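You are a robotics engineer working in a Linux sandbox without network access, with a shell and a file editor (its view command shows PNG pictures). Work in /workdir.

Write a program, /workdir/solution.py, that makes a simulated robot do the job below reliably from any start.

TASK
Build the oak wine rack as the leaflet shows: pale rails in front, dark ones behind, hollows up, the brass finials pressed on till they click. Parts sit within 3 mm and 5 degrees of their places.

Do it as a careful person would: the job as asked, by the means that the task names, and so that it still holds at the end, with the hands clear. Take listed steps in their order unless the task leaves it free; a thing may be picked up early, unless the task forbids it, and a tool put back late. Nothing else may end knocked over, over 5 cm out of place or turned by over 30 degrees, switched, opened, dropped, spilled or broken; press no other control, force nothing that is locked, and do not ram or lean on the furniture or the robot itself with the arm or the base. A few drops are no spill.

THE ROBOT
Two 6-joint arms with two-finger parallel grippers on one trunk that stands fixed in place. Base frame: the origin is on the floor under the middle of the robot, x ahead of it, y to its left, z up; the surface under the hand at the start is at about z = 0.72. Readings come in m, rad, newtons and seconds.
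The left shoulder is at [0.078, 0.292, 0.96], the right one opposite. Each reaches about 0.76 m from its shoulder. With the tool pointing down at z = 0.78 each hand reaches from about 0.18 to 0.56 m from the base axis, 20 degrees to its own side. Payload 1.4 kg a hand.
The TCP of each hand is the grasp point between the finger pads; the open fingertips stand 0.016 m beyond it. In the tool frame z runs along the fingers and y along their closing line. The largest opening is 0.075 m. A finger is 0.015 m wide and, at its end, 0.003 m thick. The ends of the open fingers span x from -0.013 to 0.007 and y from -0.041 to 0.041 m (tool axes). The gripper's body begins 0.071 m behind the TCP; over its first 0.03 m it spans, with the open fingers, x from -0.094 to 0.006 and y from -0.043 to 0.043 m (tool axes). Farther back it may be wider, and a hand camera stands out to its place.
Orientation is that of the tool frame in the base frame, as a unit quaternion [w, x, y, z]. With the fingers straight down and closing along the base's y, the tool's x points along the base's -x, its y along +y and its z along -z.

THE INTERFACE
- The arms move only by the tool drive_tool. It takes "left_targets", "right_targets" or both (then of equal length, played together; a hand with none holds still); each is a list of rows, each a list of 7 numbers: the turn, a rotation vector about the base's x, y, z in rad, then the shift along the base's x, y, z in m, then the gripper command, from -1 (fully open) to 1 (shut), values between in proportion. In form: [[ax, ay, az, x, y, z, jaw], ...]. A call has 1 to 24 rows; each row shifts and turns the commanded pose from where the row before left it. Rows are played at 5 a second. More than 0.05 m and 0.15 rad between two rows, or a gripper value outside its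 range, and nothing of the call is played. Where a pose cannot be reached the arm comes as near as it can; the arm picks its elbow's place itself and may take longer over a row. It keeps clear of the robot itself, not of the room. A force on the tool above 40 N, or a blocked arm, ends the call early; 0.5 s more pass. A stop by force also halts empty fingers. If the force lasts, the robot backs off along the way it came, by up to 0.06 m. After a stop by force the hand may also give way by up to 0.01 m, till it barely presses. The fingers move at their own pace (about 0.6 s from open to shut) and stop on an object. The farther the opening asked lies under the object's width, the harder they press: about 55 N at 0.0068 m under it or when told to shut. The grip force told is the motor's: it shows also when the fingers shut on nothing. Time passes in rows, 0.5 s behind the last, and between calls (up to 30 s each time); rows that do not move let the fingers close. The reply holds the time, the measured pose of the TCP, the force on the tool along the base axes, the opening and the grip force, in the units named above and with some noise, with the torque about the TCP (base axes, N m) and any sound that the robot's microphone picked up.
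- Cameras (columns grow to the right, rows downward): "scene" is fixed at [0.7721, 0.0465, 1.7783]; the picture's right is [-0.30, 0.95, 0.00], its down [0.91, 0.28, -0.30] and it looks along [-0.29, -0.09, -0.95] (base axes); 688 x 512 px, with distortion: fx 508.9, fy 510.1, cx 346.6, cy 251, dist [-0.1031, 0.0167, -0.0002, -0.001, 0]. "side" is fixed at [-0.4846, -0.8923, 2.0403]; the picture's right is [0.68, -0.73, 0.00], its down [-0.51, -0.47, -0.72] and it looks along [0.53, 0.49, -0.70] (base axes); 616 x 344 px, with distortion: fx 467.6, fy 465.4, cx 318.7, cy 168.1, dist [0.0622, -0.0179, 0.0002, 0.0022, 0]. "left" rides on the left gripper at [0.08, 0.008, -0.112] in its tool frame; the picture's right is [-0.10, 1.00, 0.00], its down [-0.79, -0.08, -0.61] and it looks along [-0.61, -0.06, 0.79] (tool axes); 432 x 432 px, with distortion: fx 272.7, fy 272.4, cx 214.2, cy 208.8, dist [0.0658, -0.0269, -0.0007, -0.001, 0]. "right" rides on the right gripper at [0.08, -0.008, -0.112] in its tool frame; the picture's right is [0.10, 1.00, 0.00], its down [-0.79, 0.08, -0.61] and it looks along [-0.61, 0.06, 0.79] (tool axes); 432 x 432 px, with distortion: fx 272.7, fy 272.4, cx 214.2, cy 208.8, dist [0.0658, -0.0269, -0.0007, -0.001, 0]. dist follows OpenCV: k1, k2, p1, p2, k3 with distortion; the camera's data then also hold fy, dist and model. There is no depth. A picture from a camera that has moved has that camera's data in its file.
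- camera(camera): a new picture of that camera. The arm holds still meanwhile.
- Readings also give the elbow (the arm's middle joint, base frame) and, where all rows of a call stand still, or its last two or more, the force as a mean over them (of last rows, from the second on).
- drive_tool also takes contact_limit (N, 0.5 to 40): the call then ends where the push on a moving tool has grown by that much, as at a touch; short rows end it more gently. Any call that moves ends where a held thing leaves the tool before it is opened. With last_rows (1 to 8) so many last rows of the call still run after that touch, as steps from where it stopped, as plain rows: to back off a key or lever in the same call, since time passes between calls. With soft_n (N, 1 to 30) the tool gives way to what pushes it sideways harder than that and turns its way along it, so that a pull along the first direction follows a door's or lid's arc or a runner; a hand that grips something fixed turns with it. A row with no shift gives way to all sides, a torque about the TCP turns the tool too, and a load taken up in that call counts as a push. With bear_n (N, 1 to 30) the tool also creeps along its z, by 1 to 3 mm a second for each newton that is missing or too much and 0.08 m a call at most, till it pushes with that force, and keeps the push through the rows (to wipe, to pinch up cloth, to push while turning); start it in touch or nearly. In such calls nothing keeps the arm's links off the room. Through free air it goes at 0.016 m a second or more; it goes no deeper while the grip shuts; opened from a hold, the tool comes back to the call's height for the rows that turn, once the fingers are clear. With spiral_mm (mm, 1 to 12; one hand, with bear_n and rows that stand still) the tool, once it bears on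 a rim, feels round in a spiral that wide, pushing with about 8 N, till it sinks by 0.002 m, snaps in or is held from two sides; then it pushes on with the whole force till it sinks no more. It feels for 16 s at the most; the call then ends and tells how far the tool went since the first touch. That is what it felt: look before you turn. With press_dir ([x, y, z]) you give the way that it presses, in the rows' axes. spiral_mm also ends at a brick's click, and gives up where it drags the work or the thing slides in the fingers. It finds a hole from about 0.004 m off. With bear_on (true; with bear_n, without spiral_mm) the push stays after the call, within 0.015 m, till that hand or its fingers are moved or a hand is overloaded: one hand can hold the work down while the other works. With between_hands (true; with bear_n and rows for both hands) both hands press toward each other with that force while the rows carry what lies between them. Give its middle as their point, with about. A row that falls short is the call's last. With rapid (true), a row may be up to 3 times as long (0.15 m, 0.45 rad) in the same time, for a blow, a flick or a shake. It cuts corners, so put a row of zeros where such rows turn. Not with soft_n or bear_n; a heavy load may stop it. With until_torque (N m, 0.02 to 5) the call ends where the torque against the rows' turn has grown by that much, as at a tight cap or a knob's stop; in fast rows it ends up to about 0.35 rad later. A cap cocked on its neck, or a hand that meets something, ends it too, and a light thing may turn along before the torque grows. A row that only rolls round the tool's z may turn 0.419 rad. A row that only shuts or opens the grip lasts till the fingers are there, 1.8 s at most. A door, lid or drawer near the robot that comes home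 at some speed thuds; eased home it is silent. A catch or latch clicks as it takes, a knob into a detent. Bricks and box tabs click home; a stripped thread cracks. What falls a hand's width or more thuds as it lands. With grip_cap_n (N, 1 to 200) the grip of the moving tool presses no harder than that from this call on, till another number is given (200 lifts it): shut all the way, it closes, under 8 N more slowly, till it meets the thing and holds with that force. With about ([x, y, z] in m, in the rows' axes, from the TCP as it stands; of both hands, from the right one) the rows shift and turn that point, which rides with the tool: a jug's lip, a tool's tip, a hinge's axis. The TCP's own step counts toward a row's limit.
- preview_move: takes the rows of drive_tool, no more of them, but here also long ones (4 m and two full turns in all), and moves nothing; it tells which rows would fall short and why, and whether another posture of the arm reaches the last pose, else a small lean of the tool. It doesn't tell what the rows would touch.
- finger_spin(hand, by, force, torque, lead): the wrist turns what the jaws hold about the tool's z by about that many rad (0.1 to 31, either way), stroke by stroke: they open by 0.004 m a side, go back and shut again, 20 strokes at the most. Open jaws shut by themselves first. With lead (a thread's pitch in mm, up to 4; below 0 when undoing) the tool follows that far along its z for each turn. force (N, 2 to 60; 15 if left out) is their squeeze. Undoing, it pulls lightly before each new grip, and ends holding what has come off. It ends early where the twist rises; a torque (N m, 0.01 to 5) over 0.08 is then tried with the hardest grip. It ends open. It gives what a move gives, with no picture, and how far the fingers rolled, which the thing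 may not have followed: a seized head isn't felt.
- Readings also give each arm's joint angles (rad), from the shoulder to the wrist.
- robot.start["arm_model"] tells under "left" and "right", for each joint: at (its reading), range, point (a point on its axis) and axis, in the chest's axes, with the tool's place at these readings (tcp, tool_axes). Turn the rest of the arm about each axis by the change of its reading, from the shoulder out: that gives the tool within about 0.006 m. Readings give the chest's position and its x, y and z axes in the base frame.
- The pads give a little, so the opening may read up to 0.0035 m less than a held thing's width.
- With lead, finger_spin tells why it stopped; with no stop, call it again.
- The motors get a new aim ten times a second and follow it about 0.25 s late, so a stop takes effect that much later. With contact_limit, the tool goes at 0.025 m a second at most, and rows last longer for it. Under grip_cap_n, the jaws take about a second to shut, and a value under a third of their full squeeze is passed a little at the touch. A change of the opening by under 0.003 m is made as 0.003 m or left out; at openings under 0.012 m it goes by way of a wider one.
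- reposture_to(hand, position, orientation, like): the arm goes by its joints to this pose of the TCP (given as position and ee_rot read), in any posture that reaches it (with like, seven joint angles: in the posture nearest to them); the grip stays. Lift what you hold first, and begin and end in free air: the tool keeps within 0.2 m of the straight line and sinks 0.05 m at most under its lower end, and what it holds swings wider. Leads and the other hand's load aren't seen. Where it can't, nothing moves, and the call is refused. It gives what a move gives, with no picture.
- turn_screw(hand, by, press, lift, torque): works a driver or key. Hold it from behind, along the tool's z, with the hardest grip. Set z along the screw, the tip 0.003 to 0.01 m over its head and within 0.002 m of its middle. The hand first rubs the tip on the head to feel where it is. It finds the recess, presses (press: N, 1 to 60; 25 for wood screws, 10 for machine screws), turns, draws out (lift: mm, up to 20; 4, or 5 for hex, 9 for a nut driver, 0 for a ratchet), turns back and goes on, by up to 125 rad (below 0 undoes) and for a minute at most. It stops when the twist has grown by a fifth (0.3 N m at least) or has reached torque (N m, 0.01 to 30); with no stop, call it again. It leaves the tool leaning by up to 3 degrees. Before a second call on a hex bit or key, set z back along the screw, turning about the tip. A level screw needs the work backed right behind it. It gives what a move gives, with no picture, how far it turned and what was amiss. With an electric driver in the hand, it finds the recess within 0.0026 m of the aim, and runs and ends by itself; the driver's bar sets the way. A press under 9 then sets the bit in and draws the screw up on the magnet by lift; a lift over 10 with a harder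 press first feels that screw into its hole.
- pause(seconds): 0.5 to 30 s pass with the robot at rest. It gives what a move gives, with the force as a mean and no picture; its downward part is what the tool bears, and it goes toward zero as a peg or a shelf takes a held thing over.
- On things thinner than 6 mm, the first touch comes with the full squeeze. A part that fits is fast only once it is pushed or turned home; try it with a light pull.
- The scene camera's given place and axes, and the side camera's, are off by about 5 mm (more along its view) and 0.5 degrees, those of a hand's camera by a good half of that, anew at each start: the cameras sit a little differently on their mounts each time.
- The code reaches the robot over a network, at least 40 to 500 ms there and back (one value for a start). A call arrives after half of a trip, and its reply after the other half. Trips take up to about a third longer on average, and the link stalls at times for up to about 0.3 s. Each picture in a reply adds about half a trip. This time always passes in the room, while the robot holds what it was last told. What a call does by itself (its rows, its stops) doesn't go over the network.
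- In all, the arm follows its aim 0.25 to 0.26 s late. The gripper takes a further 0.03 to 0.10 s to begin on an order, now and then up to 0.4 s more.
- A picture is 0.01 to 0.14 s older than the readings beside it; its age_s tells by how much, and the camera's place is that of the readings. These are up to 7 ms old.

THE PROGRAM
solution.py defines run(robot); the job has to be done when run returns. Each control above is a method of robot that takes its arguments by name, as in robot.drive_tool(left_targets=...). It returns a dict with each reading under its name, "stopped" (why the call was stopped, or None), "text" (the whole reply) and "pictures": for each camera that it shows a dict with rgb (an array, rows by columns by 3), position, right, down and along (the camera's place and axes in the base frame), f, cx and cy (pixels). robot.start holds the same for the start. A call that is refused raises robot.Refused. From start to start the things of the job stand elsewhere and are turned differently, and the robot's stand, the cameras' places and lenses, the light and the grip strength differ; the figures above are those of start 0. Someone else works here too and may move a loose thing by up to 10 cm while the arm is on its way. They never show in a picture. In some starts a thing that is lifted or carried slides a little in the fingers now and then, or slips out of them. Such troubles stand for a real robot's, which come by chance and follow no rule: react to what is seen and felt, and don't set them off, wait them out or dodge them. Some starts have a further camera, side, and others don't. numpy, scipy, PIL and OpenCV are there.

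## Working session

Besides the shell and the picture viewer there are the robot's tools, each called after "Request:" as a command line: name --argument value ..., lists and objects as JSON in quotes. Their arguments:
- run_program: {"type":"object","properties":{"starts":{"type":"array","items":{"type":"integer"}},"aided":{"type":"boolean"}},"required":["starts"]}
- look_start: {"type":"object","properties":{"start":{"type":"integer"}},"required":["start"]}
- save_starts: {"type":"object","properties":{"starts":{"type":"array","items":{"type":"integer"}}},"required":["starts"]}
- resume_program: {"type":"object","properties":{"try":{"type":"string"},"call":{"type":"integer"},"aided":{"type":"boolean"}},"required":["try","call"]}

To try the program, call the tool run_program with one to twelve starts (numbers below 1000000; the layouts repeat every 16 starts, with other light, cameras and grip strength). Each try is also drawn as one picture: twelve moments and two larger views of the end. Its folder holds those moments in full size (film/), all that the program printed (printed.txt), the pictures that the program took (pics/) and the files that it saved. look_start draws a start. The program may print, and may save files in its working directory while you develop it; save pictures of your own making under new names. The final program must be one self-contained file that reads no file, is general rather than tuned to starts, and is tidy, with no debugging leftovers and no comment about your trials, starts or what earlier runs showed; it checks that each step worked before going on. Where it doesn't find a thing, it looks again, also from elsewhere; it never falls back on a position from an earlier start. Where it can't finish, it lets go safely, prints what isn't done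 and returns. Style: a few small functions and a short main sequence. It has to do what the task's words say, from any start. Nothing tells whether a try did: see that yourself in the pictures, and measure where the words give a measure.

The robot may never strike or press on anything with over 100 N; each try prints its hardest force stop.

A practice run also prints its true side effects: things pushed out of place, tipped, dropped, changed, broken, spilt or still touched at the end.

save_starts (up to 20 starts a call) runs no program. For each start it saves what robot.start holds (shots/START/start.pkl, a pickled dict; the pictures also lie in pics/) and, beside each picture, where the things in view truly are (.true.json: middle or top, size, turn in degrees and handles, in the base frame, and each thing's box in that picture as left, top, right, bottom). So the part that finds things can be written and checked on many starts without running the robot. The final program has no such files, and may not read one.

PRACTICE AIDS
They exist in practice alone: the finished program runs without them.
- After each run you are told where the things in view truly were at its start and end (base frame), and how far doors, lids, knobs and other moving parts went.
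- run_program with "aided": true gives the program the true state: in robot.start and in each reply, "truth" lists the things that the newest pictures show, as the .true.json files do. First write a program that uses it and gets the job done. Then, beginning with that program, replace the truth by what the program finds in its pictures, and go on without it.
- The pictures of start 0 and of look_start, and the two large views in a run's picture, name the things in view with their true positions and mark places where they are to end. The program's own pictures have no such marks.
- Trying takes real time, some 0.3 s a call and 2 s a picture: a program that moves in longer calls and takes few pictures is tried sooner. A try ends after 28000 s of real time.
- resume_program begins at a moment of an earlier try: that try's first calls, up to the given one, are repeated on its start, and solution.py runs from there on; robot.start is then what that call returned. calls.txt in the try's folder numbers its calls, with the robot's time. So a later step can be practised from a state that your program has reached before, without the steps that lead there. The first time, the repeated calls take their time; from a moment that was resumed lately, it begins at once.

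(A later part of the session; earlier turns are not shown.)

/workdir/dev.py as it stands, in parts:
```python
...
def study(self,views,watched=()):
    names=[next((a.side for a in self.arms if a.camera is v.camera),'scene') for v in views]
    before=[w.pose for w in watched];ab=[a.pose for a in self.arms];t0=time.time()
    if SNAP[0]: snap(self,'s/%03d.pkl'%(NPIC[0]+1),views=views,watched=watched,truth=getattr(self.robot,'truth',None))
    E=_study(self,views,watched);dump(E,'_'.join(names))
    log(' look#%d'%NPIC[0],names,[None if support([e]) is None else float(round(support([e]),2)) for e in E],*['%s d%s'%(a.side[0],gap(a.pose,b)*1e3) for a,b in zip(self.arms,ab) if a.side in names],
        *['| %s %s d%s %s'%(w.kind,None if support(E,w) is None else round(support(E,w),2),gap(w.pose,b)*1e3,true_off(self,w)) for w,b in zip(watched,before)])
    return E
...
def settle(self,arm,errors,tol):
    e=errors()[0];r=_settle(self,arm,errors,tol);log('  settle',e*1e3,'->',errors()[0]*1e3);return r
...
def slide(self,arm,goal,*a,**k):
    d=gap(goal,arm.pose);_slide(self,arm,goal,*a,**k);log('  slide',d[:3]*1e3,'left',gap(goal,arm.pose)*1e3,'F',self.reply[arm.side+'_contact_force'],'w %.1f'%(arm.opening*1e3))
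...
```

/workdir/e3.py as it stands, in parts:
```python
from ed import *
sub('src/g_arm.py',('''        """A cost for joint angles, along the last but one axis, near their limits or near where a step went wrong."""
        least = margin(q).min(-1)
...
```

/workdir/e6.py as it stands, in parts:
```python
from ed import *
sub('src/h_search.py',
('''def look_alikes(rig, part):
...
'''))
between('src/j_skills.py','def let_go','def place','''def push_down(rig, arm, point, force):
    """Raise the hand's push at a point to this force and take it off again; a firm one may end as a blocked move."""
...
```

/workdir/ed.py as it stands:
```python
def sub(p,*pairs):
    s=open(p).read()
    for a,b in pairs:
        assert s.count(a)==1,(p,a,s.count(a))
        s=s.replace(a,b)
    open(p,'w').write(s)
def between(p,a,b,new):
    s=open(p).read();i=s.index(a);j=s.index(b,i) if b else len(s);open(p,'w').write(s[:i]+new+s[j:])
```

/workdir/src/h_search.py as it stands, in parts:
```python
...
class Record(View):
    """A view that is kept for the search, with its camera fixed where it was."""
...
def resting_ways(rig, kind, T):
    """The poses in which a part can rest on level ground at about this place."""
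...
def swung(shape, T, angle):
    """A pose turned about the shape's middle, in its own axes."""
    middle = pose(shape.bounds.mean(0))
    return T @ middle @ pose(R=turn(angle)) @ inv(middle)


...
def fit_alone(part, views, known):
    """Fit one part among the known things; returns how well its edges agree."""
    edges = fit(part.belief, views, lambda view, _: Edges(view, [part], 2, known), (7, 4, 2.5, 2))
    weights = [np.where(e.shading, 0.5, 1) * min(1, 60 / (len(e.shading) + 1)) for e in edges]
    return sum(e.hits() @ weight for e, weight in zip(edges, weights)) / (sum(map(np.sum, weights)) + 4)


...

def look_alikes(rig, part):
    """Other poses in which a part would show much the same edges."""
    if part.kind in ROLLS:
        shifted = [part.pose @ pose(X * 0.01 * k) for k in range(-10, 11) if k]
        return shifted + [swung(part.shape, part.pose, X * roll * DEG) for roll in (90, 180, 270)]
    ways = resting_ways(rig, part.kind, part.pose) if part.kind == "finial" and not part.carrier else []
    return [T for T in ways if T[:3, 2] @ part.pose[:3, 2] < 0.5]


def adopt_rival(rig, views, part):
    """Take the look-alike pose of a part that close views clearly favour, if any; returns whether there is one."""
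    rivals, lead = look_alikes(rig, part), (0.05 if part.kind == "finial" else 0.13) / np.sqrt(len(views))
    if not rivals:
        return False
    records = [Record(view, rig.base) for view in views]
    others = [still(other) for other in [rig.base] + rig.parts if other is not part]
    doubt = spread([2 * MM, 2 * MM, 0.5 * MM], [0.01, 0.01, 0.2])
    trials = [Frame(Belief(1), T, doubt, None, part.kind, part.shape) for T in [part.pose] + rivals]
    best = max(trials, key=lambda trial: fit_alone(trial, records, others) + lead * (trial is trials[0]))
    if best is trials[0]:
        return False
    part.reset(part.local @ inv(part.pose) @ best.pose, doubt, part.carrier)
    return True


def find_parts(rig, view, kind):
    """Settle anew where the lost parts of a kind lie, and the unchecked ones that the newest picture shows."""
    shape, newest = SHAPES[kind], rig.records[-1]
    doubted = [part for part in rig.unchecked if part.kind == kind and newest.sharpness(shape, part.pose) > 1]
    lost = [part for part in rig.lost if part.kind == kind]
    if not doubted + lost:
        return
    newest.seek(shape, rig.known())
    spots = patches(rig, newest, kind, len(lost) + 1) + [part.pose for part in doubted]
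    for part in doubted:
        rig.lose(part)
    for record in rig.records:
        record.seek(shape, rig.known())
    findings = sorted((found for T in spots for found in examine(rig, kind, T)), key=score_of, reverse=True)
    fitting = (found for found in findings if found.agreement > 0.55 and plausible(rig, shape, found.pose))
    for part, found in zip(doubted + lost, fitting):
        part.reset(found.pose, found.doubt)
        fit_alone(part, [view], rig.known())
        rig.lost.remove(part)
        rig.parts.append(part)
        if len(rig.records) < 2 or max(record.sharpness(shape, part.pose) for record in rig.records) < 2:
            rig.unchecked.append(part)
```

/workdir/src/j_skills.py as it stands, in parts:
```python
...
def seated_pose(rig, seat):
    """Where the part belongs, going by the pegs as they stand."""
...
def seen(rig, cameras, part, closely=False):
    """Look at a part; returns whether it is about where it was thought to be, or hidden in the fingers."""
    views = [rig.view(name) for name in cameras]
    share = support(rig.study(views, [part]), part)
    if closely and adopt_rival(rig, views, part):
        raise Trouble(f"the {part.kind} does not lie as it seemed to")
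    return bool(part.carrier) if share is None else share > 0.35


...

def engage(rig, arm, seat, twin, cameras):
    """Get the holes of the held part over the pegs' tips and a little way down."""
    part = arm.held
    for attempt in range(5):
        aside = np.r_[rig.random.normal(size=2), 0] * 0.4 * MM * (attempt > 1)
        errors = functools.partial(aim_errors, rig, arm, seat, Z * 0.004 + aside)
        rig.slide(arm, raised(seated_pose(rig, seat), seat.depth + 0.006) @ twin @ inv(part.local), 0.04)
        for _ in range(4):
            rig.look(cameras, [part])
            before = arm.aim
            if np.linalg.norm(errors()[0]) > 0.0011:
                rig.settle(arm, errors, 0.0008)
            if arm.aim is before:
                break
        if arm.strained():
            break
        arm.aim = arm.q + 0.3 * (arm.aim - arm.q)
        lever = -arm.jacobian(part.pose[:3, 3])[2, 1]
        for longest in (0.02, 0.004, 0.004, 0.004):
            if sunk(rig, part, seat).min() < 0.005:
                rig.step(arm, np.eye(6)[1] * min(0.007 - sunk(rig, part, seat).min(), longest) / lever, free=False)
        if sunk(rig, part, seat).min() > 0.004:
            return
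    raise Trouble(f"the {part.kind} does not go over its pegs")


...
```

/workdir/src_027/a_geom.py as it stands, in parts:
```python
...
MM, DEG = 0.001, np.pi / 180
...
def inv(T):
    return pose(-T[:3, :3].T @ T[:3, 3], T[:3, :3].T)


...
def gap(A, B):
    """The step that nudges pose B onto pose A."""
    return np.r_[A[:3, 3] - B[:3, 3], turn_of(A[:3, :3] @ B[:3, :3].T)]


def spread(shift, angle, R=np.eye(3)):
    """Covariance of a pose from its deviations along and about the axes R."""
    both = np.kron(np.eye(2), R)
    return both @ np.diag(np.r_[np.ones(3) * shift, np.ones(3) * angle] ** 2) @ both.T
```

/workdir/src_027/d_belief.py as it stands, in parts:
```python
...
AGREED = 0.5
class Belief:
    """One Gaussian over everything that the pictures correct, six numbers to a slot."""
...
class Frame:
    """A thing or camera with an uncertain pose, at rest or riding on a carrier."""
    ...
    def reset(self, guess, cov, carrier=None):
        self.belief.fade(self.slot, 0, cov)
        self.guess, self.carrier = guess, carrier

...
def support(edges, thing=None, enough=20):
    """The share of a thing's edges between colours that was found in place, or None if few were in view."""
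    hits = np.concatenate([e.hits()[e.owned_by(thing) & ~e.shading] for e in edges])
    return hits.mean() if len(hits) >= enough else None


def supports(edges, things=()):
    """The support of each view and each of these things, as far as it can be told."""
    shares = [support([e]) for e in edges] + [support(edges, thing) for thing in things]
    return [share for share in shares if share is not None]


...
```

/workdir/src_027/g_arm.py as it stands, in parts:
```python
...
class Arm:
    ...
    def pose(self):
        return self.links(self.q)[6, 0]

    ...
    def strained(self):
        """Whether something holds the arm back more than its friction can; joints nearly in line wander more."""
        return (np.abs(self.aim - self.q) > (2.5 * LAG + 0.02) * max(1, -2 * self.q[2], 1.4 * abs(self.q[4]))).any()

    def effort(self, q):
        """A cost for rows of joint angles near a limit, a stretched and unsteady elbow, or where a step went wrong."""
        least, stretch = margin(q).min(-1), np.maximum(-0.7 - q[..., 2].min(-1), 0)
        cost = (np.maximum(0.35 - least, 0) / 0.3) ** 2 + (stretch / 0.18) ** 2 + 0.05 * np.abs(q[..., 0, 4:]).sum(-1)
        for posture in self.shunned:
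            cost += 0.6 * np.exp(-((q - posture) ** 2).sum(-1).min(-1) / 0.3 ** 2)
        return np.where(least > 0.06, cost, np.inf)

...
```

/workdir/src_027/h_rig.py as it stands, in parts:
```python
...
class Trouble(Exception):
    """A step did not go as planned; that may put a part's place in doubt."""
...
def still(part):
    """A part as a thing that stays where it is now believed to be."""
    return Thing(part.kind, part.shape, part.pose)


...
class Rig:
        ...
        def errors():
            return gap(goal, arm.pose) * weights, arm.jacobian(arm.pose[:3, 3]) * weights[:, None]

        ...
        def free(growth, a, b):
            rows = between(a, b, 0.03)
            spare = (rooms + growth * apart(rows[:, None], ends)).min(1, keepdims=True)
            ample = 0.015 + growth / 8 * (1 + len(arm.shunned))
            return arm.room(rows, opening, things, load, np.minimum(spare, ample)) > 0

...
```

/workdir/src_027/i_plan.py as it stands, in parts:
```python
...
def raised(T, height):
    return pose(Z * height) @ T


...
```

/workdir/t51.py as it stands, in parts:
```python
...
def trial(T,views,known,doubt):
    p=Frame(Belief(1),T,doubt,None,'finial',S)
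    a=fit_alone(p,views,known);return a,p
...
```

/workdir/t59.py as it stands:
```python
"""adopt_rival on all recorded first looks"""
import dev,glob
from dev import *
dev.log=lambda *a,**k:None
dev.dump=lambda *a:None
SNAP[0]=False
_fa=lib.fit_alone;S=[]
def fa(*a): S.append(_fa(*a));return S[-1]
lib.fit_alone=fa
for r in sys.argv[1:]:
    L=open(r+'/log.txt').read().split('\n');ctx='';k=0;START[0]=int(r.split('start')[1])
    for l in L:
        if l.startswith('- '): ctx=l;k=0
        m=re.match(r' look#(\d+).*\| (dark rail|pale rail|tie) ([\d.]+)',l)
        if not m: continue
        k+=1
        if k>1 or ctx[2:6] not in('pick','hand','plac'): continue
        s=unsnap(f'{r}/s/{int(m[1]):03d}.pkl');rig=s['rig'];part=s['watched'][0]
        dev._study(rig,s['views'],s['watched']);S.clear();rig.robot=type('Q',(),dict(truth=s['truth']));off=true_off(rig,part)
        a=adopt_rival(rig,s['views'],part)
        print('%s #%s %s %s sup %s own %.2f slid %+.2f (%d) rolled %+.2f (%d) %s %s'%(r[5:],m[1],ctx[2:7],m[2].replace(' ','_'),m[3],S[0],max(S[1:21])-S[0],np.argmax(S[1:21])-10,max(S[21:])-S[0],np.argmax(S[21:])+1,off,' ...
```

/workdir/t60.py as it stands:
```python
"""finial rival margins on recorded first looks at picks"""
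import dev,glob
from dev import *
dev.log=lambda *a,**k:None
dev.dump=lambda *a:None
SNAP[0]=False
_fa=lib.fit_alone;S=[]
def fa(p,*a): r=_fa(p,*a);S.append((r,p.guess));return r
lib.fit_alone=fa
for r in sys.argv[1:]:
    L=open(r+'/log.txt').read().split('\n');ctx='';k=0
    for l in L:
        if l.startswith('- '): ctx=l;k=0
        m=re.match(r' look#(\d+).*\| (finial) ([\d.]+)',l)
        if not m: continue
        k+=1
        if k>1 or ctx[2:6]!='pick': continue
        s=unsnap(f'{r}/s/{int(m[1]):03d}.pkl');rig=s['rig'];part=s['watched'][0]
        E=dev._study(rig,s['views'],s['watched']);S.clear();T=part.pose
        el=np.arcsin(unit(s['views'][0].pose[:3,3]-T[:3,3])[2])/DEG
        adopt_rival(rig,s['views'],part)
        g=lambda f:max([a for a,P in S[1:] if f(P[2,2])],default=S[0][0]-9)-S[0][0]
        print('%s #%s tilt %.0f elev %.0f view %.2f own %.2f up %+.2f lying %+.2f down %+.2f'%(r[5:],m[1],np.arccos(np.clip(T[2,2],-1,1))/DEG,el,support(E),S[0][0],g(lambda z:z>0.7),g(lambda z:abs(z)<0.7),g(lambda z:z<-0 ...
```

```bash
cd /workdir; cat > e7.py <<'E'
from ed import *
between('src/h_search.py','def look_alikes','def find_parts','''def look_alikes(rig, part):
    """Other poses in which a part would show much the same edges: end for end, shifted lengthwise or rolled over."""
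    if part.kind == "finial":
        ways = [] if part.carrier else resting_ways(rig, part.kind, part.pose)
        return [T for T in ways if T[:3, 2] @ part.pose[:3, 2] < 0.5]
    sizes = np.ptp(part.shape.bounds, axis=0)
    shifted = [part.pose @ pose(sizes * (sizes == sizes.max()) * 0.04 * k) for k in range(-10, 11) if k]
    return shifted + [swung(part.shape, part.pose, X * roll * DEG) for roll in (90, 180, 270) if "rail" in part.kind]


def adopt_rival(rig, views, part):
    """Take the look-alike pose of a part that close views clearly favour, if any; returns whether there is one."""
    records = [Record(view, rig.base) for view in views]
    others = [still(other) for other in [rig.base] + rig.parts if other is not part]
    doubt = spread([2 * MM, 2 * MM, (2 if part.carrier else 0.5) * MM], [0.01, 0.01, 0.2])
    trials = [Frame(Belief(1), T, doubt, None, part.kind, part.shape) for T in [part.pose] + look_alikes(rig, part)]
    leads = [0.08 * (trial is trials[0]) + 0.05 * (trial.pose[2, 2] > 0.9) / len(views) for trial in trials]
    best = np.argmax([fit_alone(trial, records, others) + lead for trial, lead in zip(trials, leads)])
    if best:
        part.reset(part.local @ inv(part.pose) @ trials[best].pose, doubt, part.carrier)
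    return best > 0


''')
sub('src/j_skills.py',
('''    share = support(rig.study(views, [part]), part)
    if closely and adopt_rival(rig, views, part):
        raise Trouble(f"the {part.kind} does not lie as it seemed to")
    return bool(part.carrier) if share is None else share > 0.35
''','''    edges = rig.study(views, [part])
    if min(supports(edges), default=1) < AGREED:
        return False
    if closely and adopt_rival(rig, views, part):
        raise Trouble(f"the {part.kind} does not lie as it seemed to")
    share = support(edges, part)
    return bool(part.carrier) if share is None else share > 0.35
'''))
between('src/j_skills.py','def engage','        arm.aim = arm.q + 0.3','''def line_up(rig, arm, errors, cameras):
    """Look at the held part and correct the arm in turn; returns whether it was seen at last and hangs free."""
    for _ in range(4):
        in_sight, before = seen(rig, cameras, arm.held), arm.aim
        if in_sight and np.linalg.norm(errors()[0]) > 0.0011:
            rig.settle(arm, errors, 0.0008)
        if in_sight and arm.aim is before:
            break
    return in_sight and not arm.strained()


def engage(rig, arm, seat, twin, cameras):
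    """Get the holes of the held part over the pegs' tips and a little way down."""
    part = arm.held
    for attempt in range(5):
        aside = np.r_[rig.random.normal(size=2), 0] * 0.4 * MM * (attempt > 1)
        rig.slide(arm, raised(seated_pose(rig, seat), seat.depth + 0.006) @ twin @ inv(part.local), 0.04)
        if not line_up(rig, arm, functools.partial(aim_errors, rig, arm, seat, Z * 0.004 + aside), cameras):
            break
''')
sub('src/g_arm.py',('(stretch / 0.18) ** 2','(stretch / 0.1) ** 2'))
E
python3 e7.py; sed -i 's/(dark rail|pale rail|tie)/(dark rail|pale rail|tie|post)/; s/max(S\[21:\])-S\[0\],np.argmax(S\[21:\])+1/max(S[21:]+[0])-S[0],np.argmax(S[21:]+[0])+1/' t59.py
export OMP_NUM_THREADS=1 OPENBLAS_NUM_THREADS=1; (timeout 575 python3 t59.py runs/028_start{18,19,22,27} runs/023_start18 runs/025_start27 runs/027_start302 > /tmp/la1.txt 2>&1 &) ; timeout 575 python3 t59.py runs/028_start30{1,2} runs/027_start30{3,5,6,7} runs/025_start{11,47} > /tmp/la2.txt 2>&1; wc -l /tmp/la?.txt; cat /tmp/la?.txt | awk '{for(i=1;i<=NF;i++){if($i=="slid")s=$(i+1);if($i=="rolled")r=$(i+1)}; if(s+0>0.04||r+0>0.06)print}' | cut -c1-190
```

```text
  243 /tmp/la1.txt
  233 /tmp/la2.txt
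  476 total
028_start18 #26 pick  pale_rail sup 0.58 own 0.64 slid +0.23 (2) rolled +0.12 (2)  ADOPT est-true [ 0.58  0.22 -0.17] tilt 0
028_start18 #42 place post sup 0.94 own 0.80 slid +0.07 (0) rolled -0.80 (1) est-true [ 0.34 -0.27  0.4 ] tilt 1 
028_start18 #72 place post sup 0.7 own 0.54 slid +0.25 (-3) rolled -0.54 (1) est-true [-0.43 -0.21 15.49] tilt 1 ADOPT est-true [-0.25 -0.08  1.99] tilt 1
028_start18 #77 place post sup 0.69 own 0.59 slid +0.26 (-4) rolled -0.59 (1) est-true [ 0.42 -0.03 15.41] tilt 1 ADOPT est-true [0.5  0.06 0.08] tilt 1
028_start22 #14 hand_ dark_rail sup 0.82 own 0.74 slid +0.06 (0) rolled -0.06 (1) est-true [0.16 0.03 0.11] tilt 4 
028_start27 #14 hand_ dark_rail sup 0.82 own 0.67 slid +0.11 (0) rolled +0.11 (3) est-true [-0.03 -1.82 -1.06] tilt 12 ADOPT est-true [ 0.19 -2.53 -1.3 ] tilt 12
023_start18 #45 place post sup 0.72 own 0.70 slid +0.18 (-3) rolled -0.70 (1) est-true [ 0.45 -0.08 11.16] tilt 1 ADOPT est-true [ 0.43 -0.08  0.97] tilt 1
023_start18 #50 place post sup 0.76 own 0.67 slid +0.23 (-1) rolled -0.67 (1) est-true [ 0.35  0.59 10.31] tilt 2 ADOPT est-true [0.6  0.6  0.79] tilt 2
025_start27 #122 pick  pale_rail sup 0.82 own 0.73 slid -0.08 (0) rolled +0.13 (2) est-true [-0.06  0.07  0.07] tilt 90 ADOPT est-true [ 0.66 -0.62 -0.24] tilt 90
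025_start27 #125 hand_ pale_rail sup 0.65 own 0.64 slid -0.07 (8) rolled +0.09 (2) est-true [-0.22 -0.7  -0.06] tilt 159 
025_start27 #128 place pale_rail sup 0.64 own 0.64 slid -0.14 (-1) rolled +0.15 (2) est-true [-0.43 -0.45  0.02] tilt 179 ADOPT est-true [-0.27 -0.42 -0.1 ] tilt 179
027_start302 #41 place post sup 0.69 own 0.54 slid +0.13 (-3) rolled -0.54 (1) est-true [-0.47 -0.23 12.65] tilt 1 ADOPT est-true [-0.93 -0.36  1.44] tilt 1
027_start302 #77 pick  dark_rail sup 0.63 own 0.60 slid -0.11 (0) rolled +0.17 (1) est-true [ 0.17  0.18 -0.81] tilt 70 ADOPT est-true [ 0.51  0.42 -0.72] tilt 70
027_start302 #80 hand_ dark_rail sup 0.21 own 0.49 slid -0.10 (-1) rolled +0.21 (3) est-true [-0.62 -0.03 -0.91] tilt 45 ADOPT est-true [-0.88  0.03  0.73] tilt 45
027_start302 #82 hand_ dark_rail sup 0.17 own 0.48 slid -0.12 (9) rolled +0.24 (3) est-true [-1.16 -0.87 -0.78] tilt 49 ADOPT est-true [-1.3  -0.39  1.01] tilt 49
027_start302 #84 hand_ dark_rail sup 0.64 own 0.62 slid -0.13 (-8) rolled +0.27 (3) est-true [ 0.9  -1.03  0.67] tilt 148 ADOPT est-true [-0.1  -1.65  0.63] tilt 148
028_start302 #104 place post sup 0.7 own 0.68 slid +0.10 (-1) rolled -0.68 (1) est-true [-0.1  -0.05  4.61] tilt 2 ADOPT est-true [-0.11  0.    1.18] tilt 2
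027_start303 #22 pick  pale_rail sup 0.43 own 0.39 slid +0.48 (-4) rolled +0.26 (2)  ADOPT est-true [-0.2  -0.35 -0.07] tilt 0
027_start303 #25 pick  pale_rail sup 0.72 own 0.65 slid +0.25 (-4) rolled +0.16 (2)  ADOPT est-true [ 0.03 -0.3   0.06] tilt 0
027_start303 #28 place pale_rail sup 0.54 own 0.53 slid +0.35 (-3) rolled +0.11 (2)  ADOPT est-true [-0.34 -0.06  0.13] tilt 1
027_start303 #65 place post sup 0.77 own 0.76 slid +0.06 (1) rolled -0.76 (1) est-true [ 1.31 -0.6   0.14] tilt 0 
027_start303 #74 place post sup 0.91 own 0.83 slid +0.06 (1) rolled -0.83 (1) est-true [0.25 0.88 0.41] tilt 0 
027_start306 #80 hand_ dark_rail sup 0.85 own 0.80 slid +0.07 (0) rolled +0.04 (3) est-true [ 0.77 -1.4  -0.75] tilt 9 
027_start306 #124 pick  post sup 0.49 own 0.53 slid +0.06 (-1) rolled -0.53 (1) est-true [-0.85 -0.18  2.26] tilt 75 
027_start307 #37 place post sup 0.98 own 0.87 slid +0.06 (0) rolled -0.87 (1) est-true [ 0.4  -0.44  0.49] tilt 1 
027_start307 #52 pick  post sup 0.85 own 0.65 slid +0.05 (-1) rolled -0.65 (1) est-true [-0.18 -0.49  0.22] tilt 0 
027_start307 #73 hand_ dark_rail sup 0.83 own 0.70 slid +0.05 (-9) rolled +0.07 (3) est-true [-0.19 -0.41  0.64] tilt 17 
025_start11 #18 pick  dark_rail sup 0.81 own 0.77 slid -0.03 (0) rolled +0.10 (3) est-true [ 0.16 -0.41  0.1 ] tilt 0 
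```

```bash
cd /workdir; cat > e8.py <<'E'
from ed import *
between('src/h_search.py','''    leads = [0.08''','def find_parts','''    scores = np.array([fit_alone(trial, records, others) for trial in trials])
    same = np.array([np.abs(gap(trial.pose, part.pose) / np.repeat([4 * MM, 0.5], 3)).max() < 1 for trial in trials])
    upright = np.array([trial.pose[2, 2] > 0.9 for trial in trials])
    best = np.argmax(scores + 0.08 * same + 0.05 * upright / len(views))
    if not same[best]:
        part.reset(part.local @ inv(part.pose) @ trials[best].pose, doubt, part.carrier)
    return not same[best]


''')
E
python3 e8.py; cat dry.py; export OMP_NUM_THREADS=1 OPENBLAS_NUM_THREADS=1; timeout 300 python3 t59.py runs/028_start{27,302} | grep ADOPT;  timeout 200 python3 t60.py runs/028_start27 | head -3
```

```text
# dry run of the planner with a perfect fake robot
import os;os.environ['OMP_NUM_THREADS']='1'
import lib
from lib import *
class Fake: pass
PATHS=[]
def desc(h):
    T=h.grip.tool;return '%s p%s z%s y%s c%.2f s%d'%(h.arm.side[0],(T[:3,3]*1e3).round().astype(int),T[:3,2].round(1),T[:3,1].round(1),h.cost,h.short*1e3)
def fdrive(self,arm,aims,opening=None,rest=2,rapid=False):
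    if opening is not None: arm.opening=max(opening,arm.grip.width if arm.held else 0)
Rig.drive=fdrive
def ffollow(self,arm,path,speed,opening=None):
    if arm.held and speed>0.09: rows=paced([arm.q,*path],speed);PATHS.append((arm.held.kind,inv(self.base.pose)@arm.links(rows)[6]@arm.held.local,[(p.kind,inv(self.base.pose)@p.pose) for p in self.parts if p is not arm.held]));INFO.append('T%d/%.0f'%(len(rows),self.hazard(arm.held.shape,arm.links(rows)[6]@arm.held.local).sum()))
    arm.q=arm.aim=np.array(path[-1]);fdrive(self,arm,None,opening);INFO.append(len(path)) if speed>0.1 and len(path)>1 else 0
Rig.follow=ffollow
Rig.look=lambda *a,**k:None
lib.seen=lambda *a:True
lib.lies_otherwise=lambda *a:False
lib.push_down=lambda rig,*a:setattr(rig,'snapped',True)
lib.take_stock=lambda *a:True
_pp=lib.pressing_pose
def fpp(rig,point):
    arm,tool=_pp(rig,point);q=arm.joints_for(tool);g=jacobian(arm.links(q)[:,0],point)[2]/STIFFNESS;INFO.append('press %s give %s z%s'%(arm.side[0],(g*1e3).round().astype(int),tool[:3,2].round(1))+(' WEAK' if np.abs(g).sum()>0.024 else ''));return arm,tool
lib.pressing_pose=fpp
def fgrasp(rig,part,hold):
    part.reset(inv(hold.grip.tool),spread(0,0),hold.arm);hold.arm.held,hold.arm.grip=part,hold.grip;hold.arm.opening=hold.grip.width
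    INFO.append('G '+desc(hold))
lib.grasp=fgrasp
lib.engage=lambda rig,arm,seat,twin,cams:(rig.slide(arm,raised(seated_pose(rig,seat),seat.depth+0.006)@twin@inv(arm.held.local)),INFO.append('cams%d'%len(cams)))
Rig.settle_at=lambda *a:0
_place=lib.place
def fplace(rig,seat,hold): INFO.append('P c%.2f s%d J3 %.2f'%(hold.cost,hold.short*1e3,hold.arm.joints_for(seated_pose(rig,seat)@hold.tool)[2]));return _place(rig,seat,hold)
lib.place=fplace
_pd=lib.put_down
def fpd(rig,arm,*a): INFO.append('PUTDOWN');_pd(rig,arm,*a)
lib.put_down=fpd
def make(s,lying=None):
    r=Fake();r.start=pickle.load(open(f'shots/{s}/start.pkl','rb'));rig=Rig(r);O=origin(s)
    rig.base.reset(pose(O),spread(0,0))
    for k,T in nominal(O):
        p=next(p for p in rig.lost if p.kind==k);rig.lost.remove(p);rig.parts.append(p)
        if k=='finial' and lying is not None and lying: T=pose(T[:3,3]-Z*0.004,turn(Z*lying.pop())@turn(X*np.pi/2))
        p.reset(T,spread(0,0))
    rig.fixtures.append(lib.surroundings(rig));return rig,O
if __name__=='__main__':
  for s in map(int,sys.argv[2:]):
    rig,O=make(s,list(np.random.default_rng(s).uniform(0,6.28,4)) if 'l' in sys.argv[1] else None);print('==',s,O);INFO=[]
    for a in rig.arms: park(rig,a)
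    for i,seat in enumerate(rig.seats):
        INFO=[];t0=time.time();rig.snapped=False
        try:
            if 'f' in sys.argv[1] and seat.kind!='finial' or 'd' in sys.argv[1] and seat.kind!='dark rail': raise KeyError
            for _ in range(3):
                if not seat.part: work_on(rig,seat)
        except Trouble as t: INFO.append('TROUBLE '+str(t))
        except KeyError: INFO=None
        if not seat.part:
            held=[a.held for a in rig.arms if a.held];p=held[0] if held else rig.loose(seat.kind)[0];p.reset(seated_pose(rig,seat),spread(0,0));seat.part=p
            for a in rig.arms: a.held=None;a.q=a.aim=PARKED*[a.sign,1,1,1,a.sign,a.sign]
        if INFO is not None and ('v' in sys.argv[1] or 'TROUBLE' in str(INFO) or 'cams1' in INFO or str(INFO).count('G ')>1 or 'WEAK' in str(INFO) or 'J3 -0.9' in str(INFO) or 'J3 -1' in str(INFO)): print(i,seat.kind,seat.pegs,*INFO,'%.0fs'%(time.time()-t0),flush=True)
    pickle.dump(PATHS,open(f'v/paths{s}.pkl','wb'));PATHS.clear()
028_start27 #170 tilt 0 elev -5 view 0.85 own 0.57 up -9.00 lying -0.16 down +0.07
028_start27 #173 tilt 0 elev -4 view 0.84 own 0.71 up -9.00 lying -0.29 down -0.23
028_start27 #182 tilt 0 elev -5 view 0.75 own 0.50 up -9.00 lying -0.20 down -0.06Traceback (most recent call last):
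  File "/workdir/t60.py", line 23, in <module>
    print('%s #%s tilt %.0f elev %.0f view %.2f own %.2f up %+.2f lying %+.2f down %+.2f'%(r[5:],m[1],np.arccos(np.clip(T[2,2],-1,1))/DEG,el,support(E),S[0][0],g(lambda z:z>0.7),g(lambda z:abs(z)<0.7),g(lambda z:z<-0.7)),flush=True)
    ~~~~~^^^^^^^^^^^^^^^^^^^^^^^^^^^^^^^^^^^^^^^^^^^^^^^^^^^^^^^^^^^^^^^^^^^^^^^^^^^^^^^^^^^^^^^^^^^^^^^^^^^^^^^^^^^^^^^^^^^^^^^^^^^^^^^^^^^^^^^^^^^^^^^^^^^^^^^^^^^^^^^^^^^^^^^^^^^^^^^^^^^^^^^^^^^^^^^^^^^^^^^^^^^^^^^^^^^^^^^^^^^^^^^
BrokenPipeError: [Errno 32] Broken pipe
Exception ignored on flushing sys.stdout:
BrokenPipeError: [Errno 32] Broken pipe
```

```bash
cd /workdir && cat dry.py && wc -l src/*.py && df -h . | tail -1
```

```text
# dry run of the planner with a perfect fake robot
import os;os.environ['OMP_NUM_THREADS']='1'
import lib
from lib import *
class Fake: pass
PATHS=[]
def desc(h):
    T=h.grip.tool;return '%s p%s z%s y%s c%.2f s%d'%(h.arm.side[0],(T[:3,3]*1e3).round().astype(int),T[:3,2].round(1),T[:3,1].round(1),h.cost,h.short*1e3)
def fdrive(self,arm,aims,opening=None,rest=2,rapid=False):
    if opening is not None: arm.opening=max(opening,arm.grip.width if arm.held else 0)
Rig.drive=fdrive
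def ffollow(self,arm,path,speed,opening=None):
    if arm.held and speed>0.09: rows=paced([arm.q,*path],speed);PATHS.append((arm.held.kind,inv(self.base.pose)@arm.links(rows)[6]@arm.held.local,[(p.kind,inv(self.base.pose)@p.pose) for p in self.parts if p is not arm.held]));INFO.append('T%d/%.0f'%(len(rows),self.hazard(arm.held.shape,arm.links(rows)[6]@arm.held.local).sum()))
    arm.q=arm.aim=np.array(path[-1]);fdrive(self,arm,None,opening);INFO.append(len(path)) if speed>0.1 and len(path)>1 else 0
Rig.follow=ffollow
Rig.look=lambda *a,**k:None
lib.seen=lambda *a:True
lib.lies_otherwise=lambda *a:False
lib.push_down=lambda rig,*a:setattr(rig,'snapped',True)
lib.take_stock=lambda *a:True
_pp=lib.pressing_pose
def fpp(rig,point):
    arm,tool=_pp(rig,point);q=arm.joints_for(tool);g=jacobian(arm.links(q)[:,0],point)[2]/STIFFNESS;INFO.append('press %s give %s z%s'%(arm.side[0],(g*1e3).round().astype(int),tool[:3,2].round(1))+(' WEAK' if np.abs(g).sum()>0.024 else ''));return arm,tool
lib.pressing_pose=fpp
def fgrasp(rig,part,hold):
    part.reset(inv(hold.grip.tool),spread(0,0),hold.arm);hold.arm.held,hold.arm.grip=part,hold.grip;hold.arm.opening=hold.grip.width
    INFO.append('G '+desc(hold))
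lib.grasp=fgrasp
lib.engage=lambda rig,arm,seat,twin,cams:(rig.slide(arm,raised(seated_pose(rig,seat),seat.depth+0.006)@twin@inv(arm.held.local)),INFO.append('cams%d'%len(cams)))
Rig.settle_at=lambda *a:0
_place=lib.place
def fplace(rig,seat,hold): INFO.append('P c%.2f s%d J3 %.2f'%(hold.cost,hold.short*1e3,hold.arm.joints_for(seated_pose(rig,seat)@hold.tool)[2]));return _place(rig,seat,hold)
lib.place=fplace
_pd=lib.put_down
def fpd(rig,arm,*a): INFO.append('PUTDOWN');_pd(rig,arm,*a)
lib.put_down=fpd
def make(s,lying=None):
    r=Fake();r.start=pickle.load(open(f'shots/{s}/start.pkl','rb'));rig=Rig(r);O=origin(s)
    rig.base.reset(pose(O),spread(0,0))
    for k,T in nominal(O):
        p=next(p for p in rig.lost if p.kind==k);rig.lost.remove(p);rig.parts.append(p)
        if k=='finial' and lying is not None and lying: T=pose(T[:3,3]-Z*0.004,turn(Z*lying.pop())@turn(X*np.pi/2))
        p.reset(T,spread(0,0))
    rig.fixtures.append(lib.surroundings(rig));return rig,O
if __name__=='__main__':
  for s in map(int,sys.argv[2:]):
    rig,O=make(s,list(np.random.default_rng(s).uniform(0,6.28,4)) if 'l' in sys.argv[1] else None);print('==',s,O);INFO=[]
    for a in rig.arms: park(rig,a)
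    for i,seat in enumerate(rig.seats):
        INFO=[];t0=time.time();rig.snapped=False
        try:
            if 'f' in sys.argv[1] and seat.kind!='finial' or 'd' in sys.argv[1] and seat.kind!='dark rail': raise KeyError
            for _ in range(3):
                if not seat.part: work_on(rig,seat)
        except Trouble as t: INFO.append('TROUBLE '+str(t))
        except KeyError: INFO=None
        if not seat.part:
            held=[a.held for a in rig.arms if a.held];p=held[0] if held else rig.loose(seat.kind)[0];p.reset(seated_pose(rig,seat),spread(0,0));seat.part=p
            for a in rig.arms: a.held=None;a.q=a.aim=PARKED*[a.sign,1,1,1,a.sign,a.sign]
        if INFO is not None and ('v' in sys.argv[1] or 'TROUBLE' in str(INFO) or 'cams1' in INFO or str(INFO).count('G ')>1 or 'WEAK' in str(INFO) or 'J3 -0.9' in str(INFO) or 'J3 -1' in str(INFO)): print(i,seat.kind,seat.pegs,*INFO,'%.0fs'%(time.time()-t0),flush=True)
    pickle.dump(PATHS,open(f'v/paths{s}.pkl','wb'));PATHS.clear()
    71 src/a_geom.py
   224 src/b_shapes.py
   194 src/c_vision.py
   129 src/d_belief.py
    44 src/e_kit.py
    97 src/f_body.py
   122 src/g_arm.py
   289 src/h_rig.py
   267 src/h_search.py
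   164 src/i_plan.py
   307 src/j_skills.py
   336 src/k_job.py
  2244 total
/dev/vda        252G   45G   37G  56% /
```

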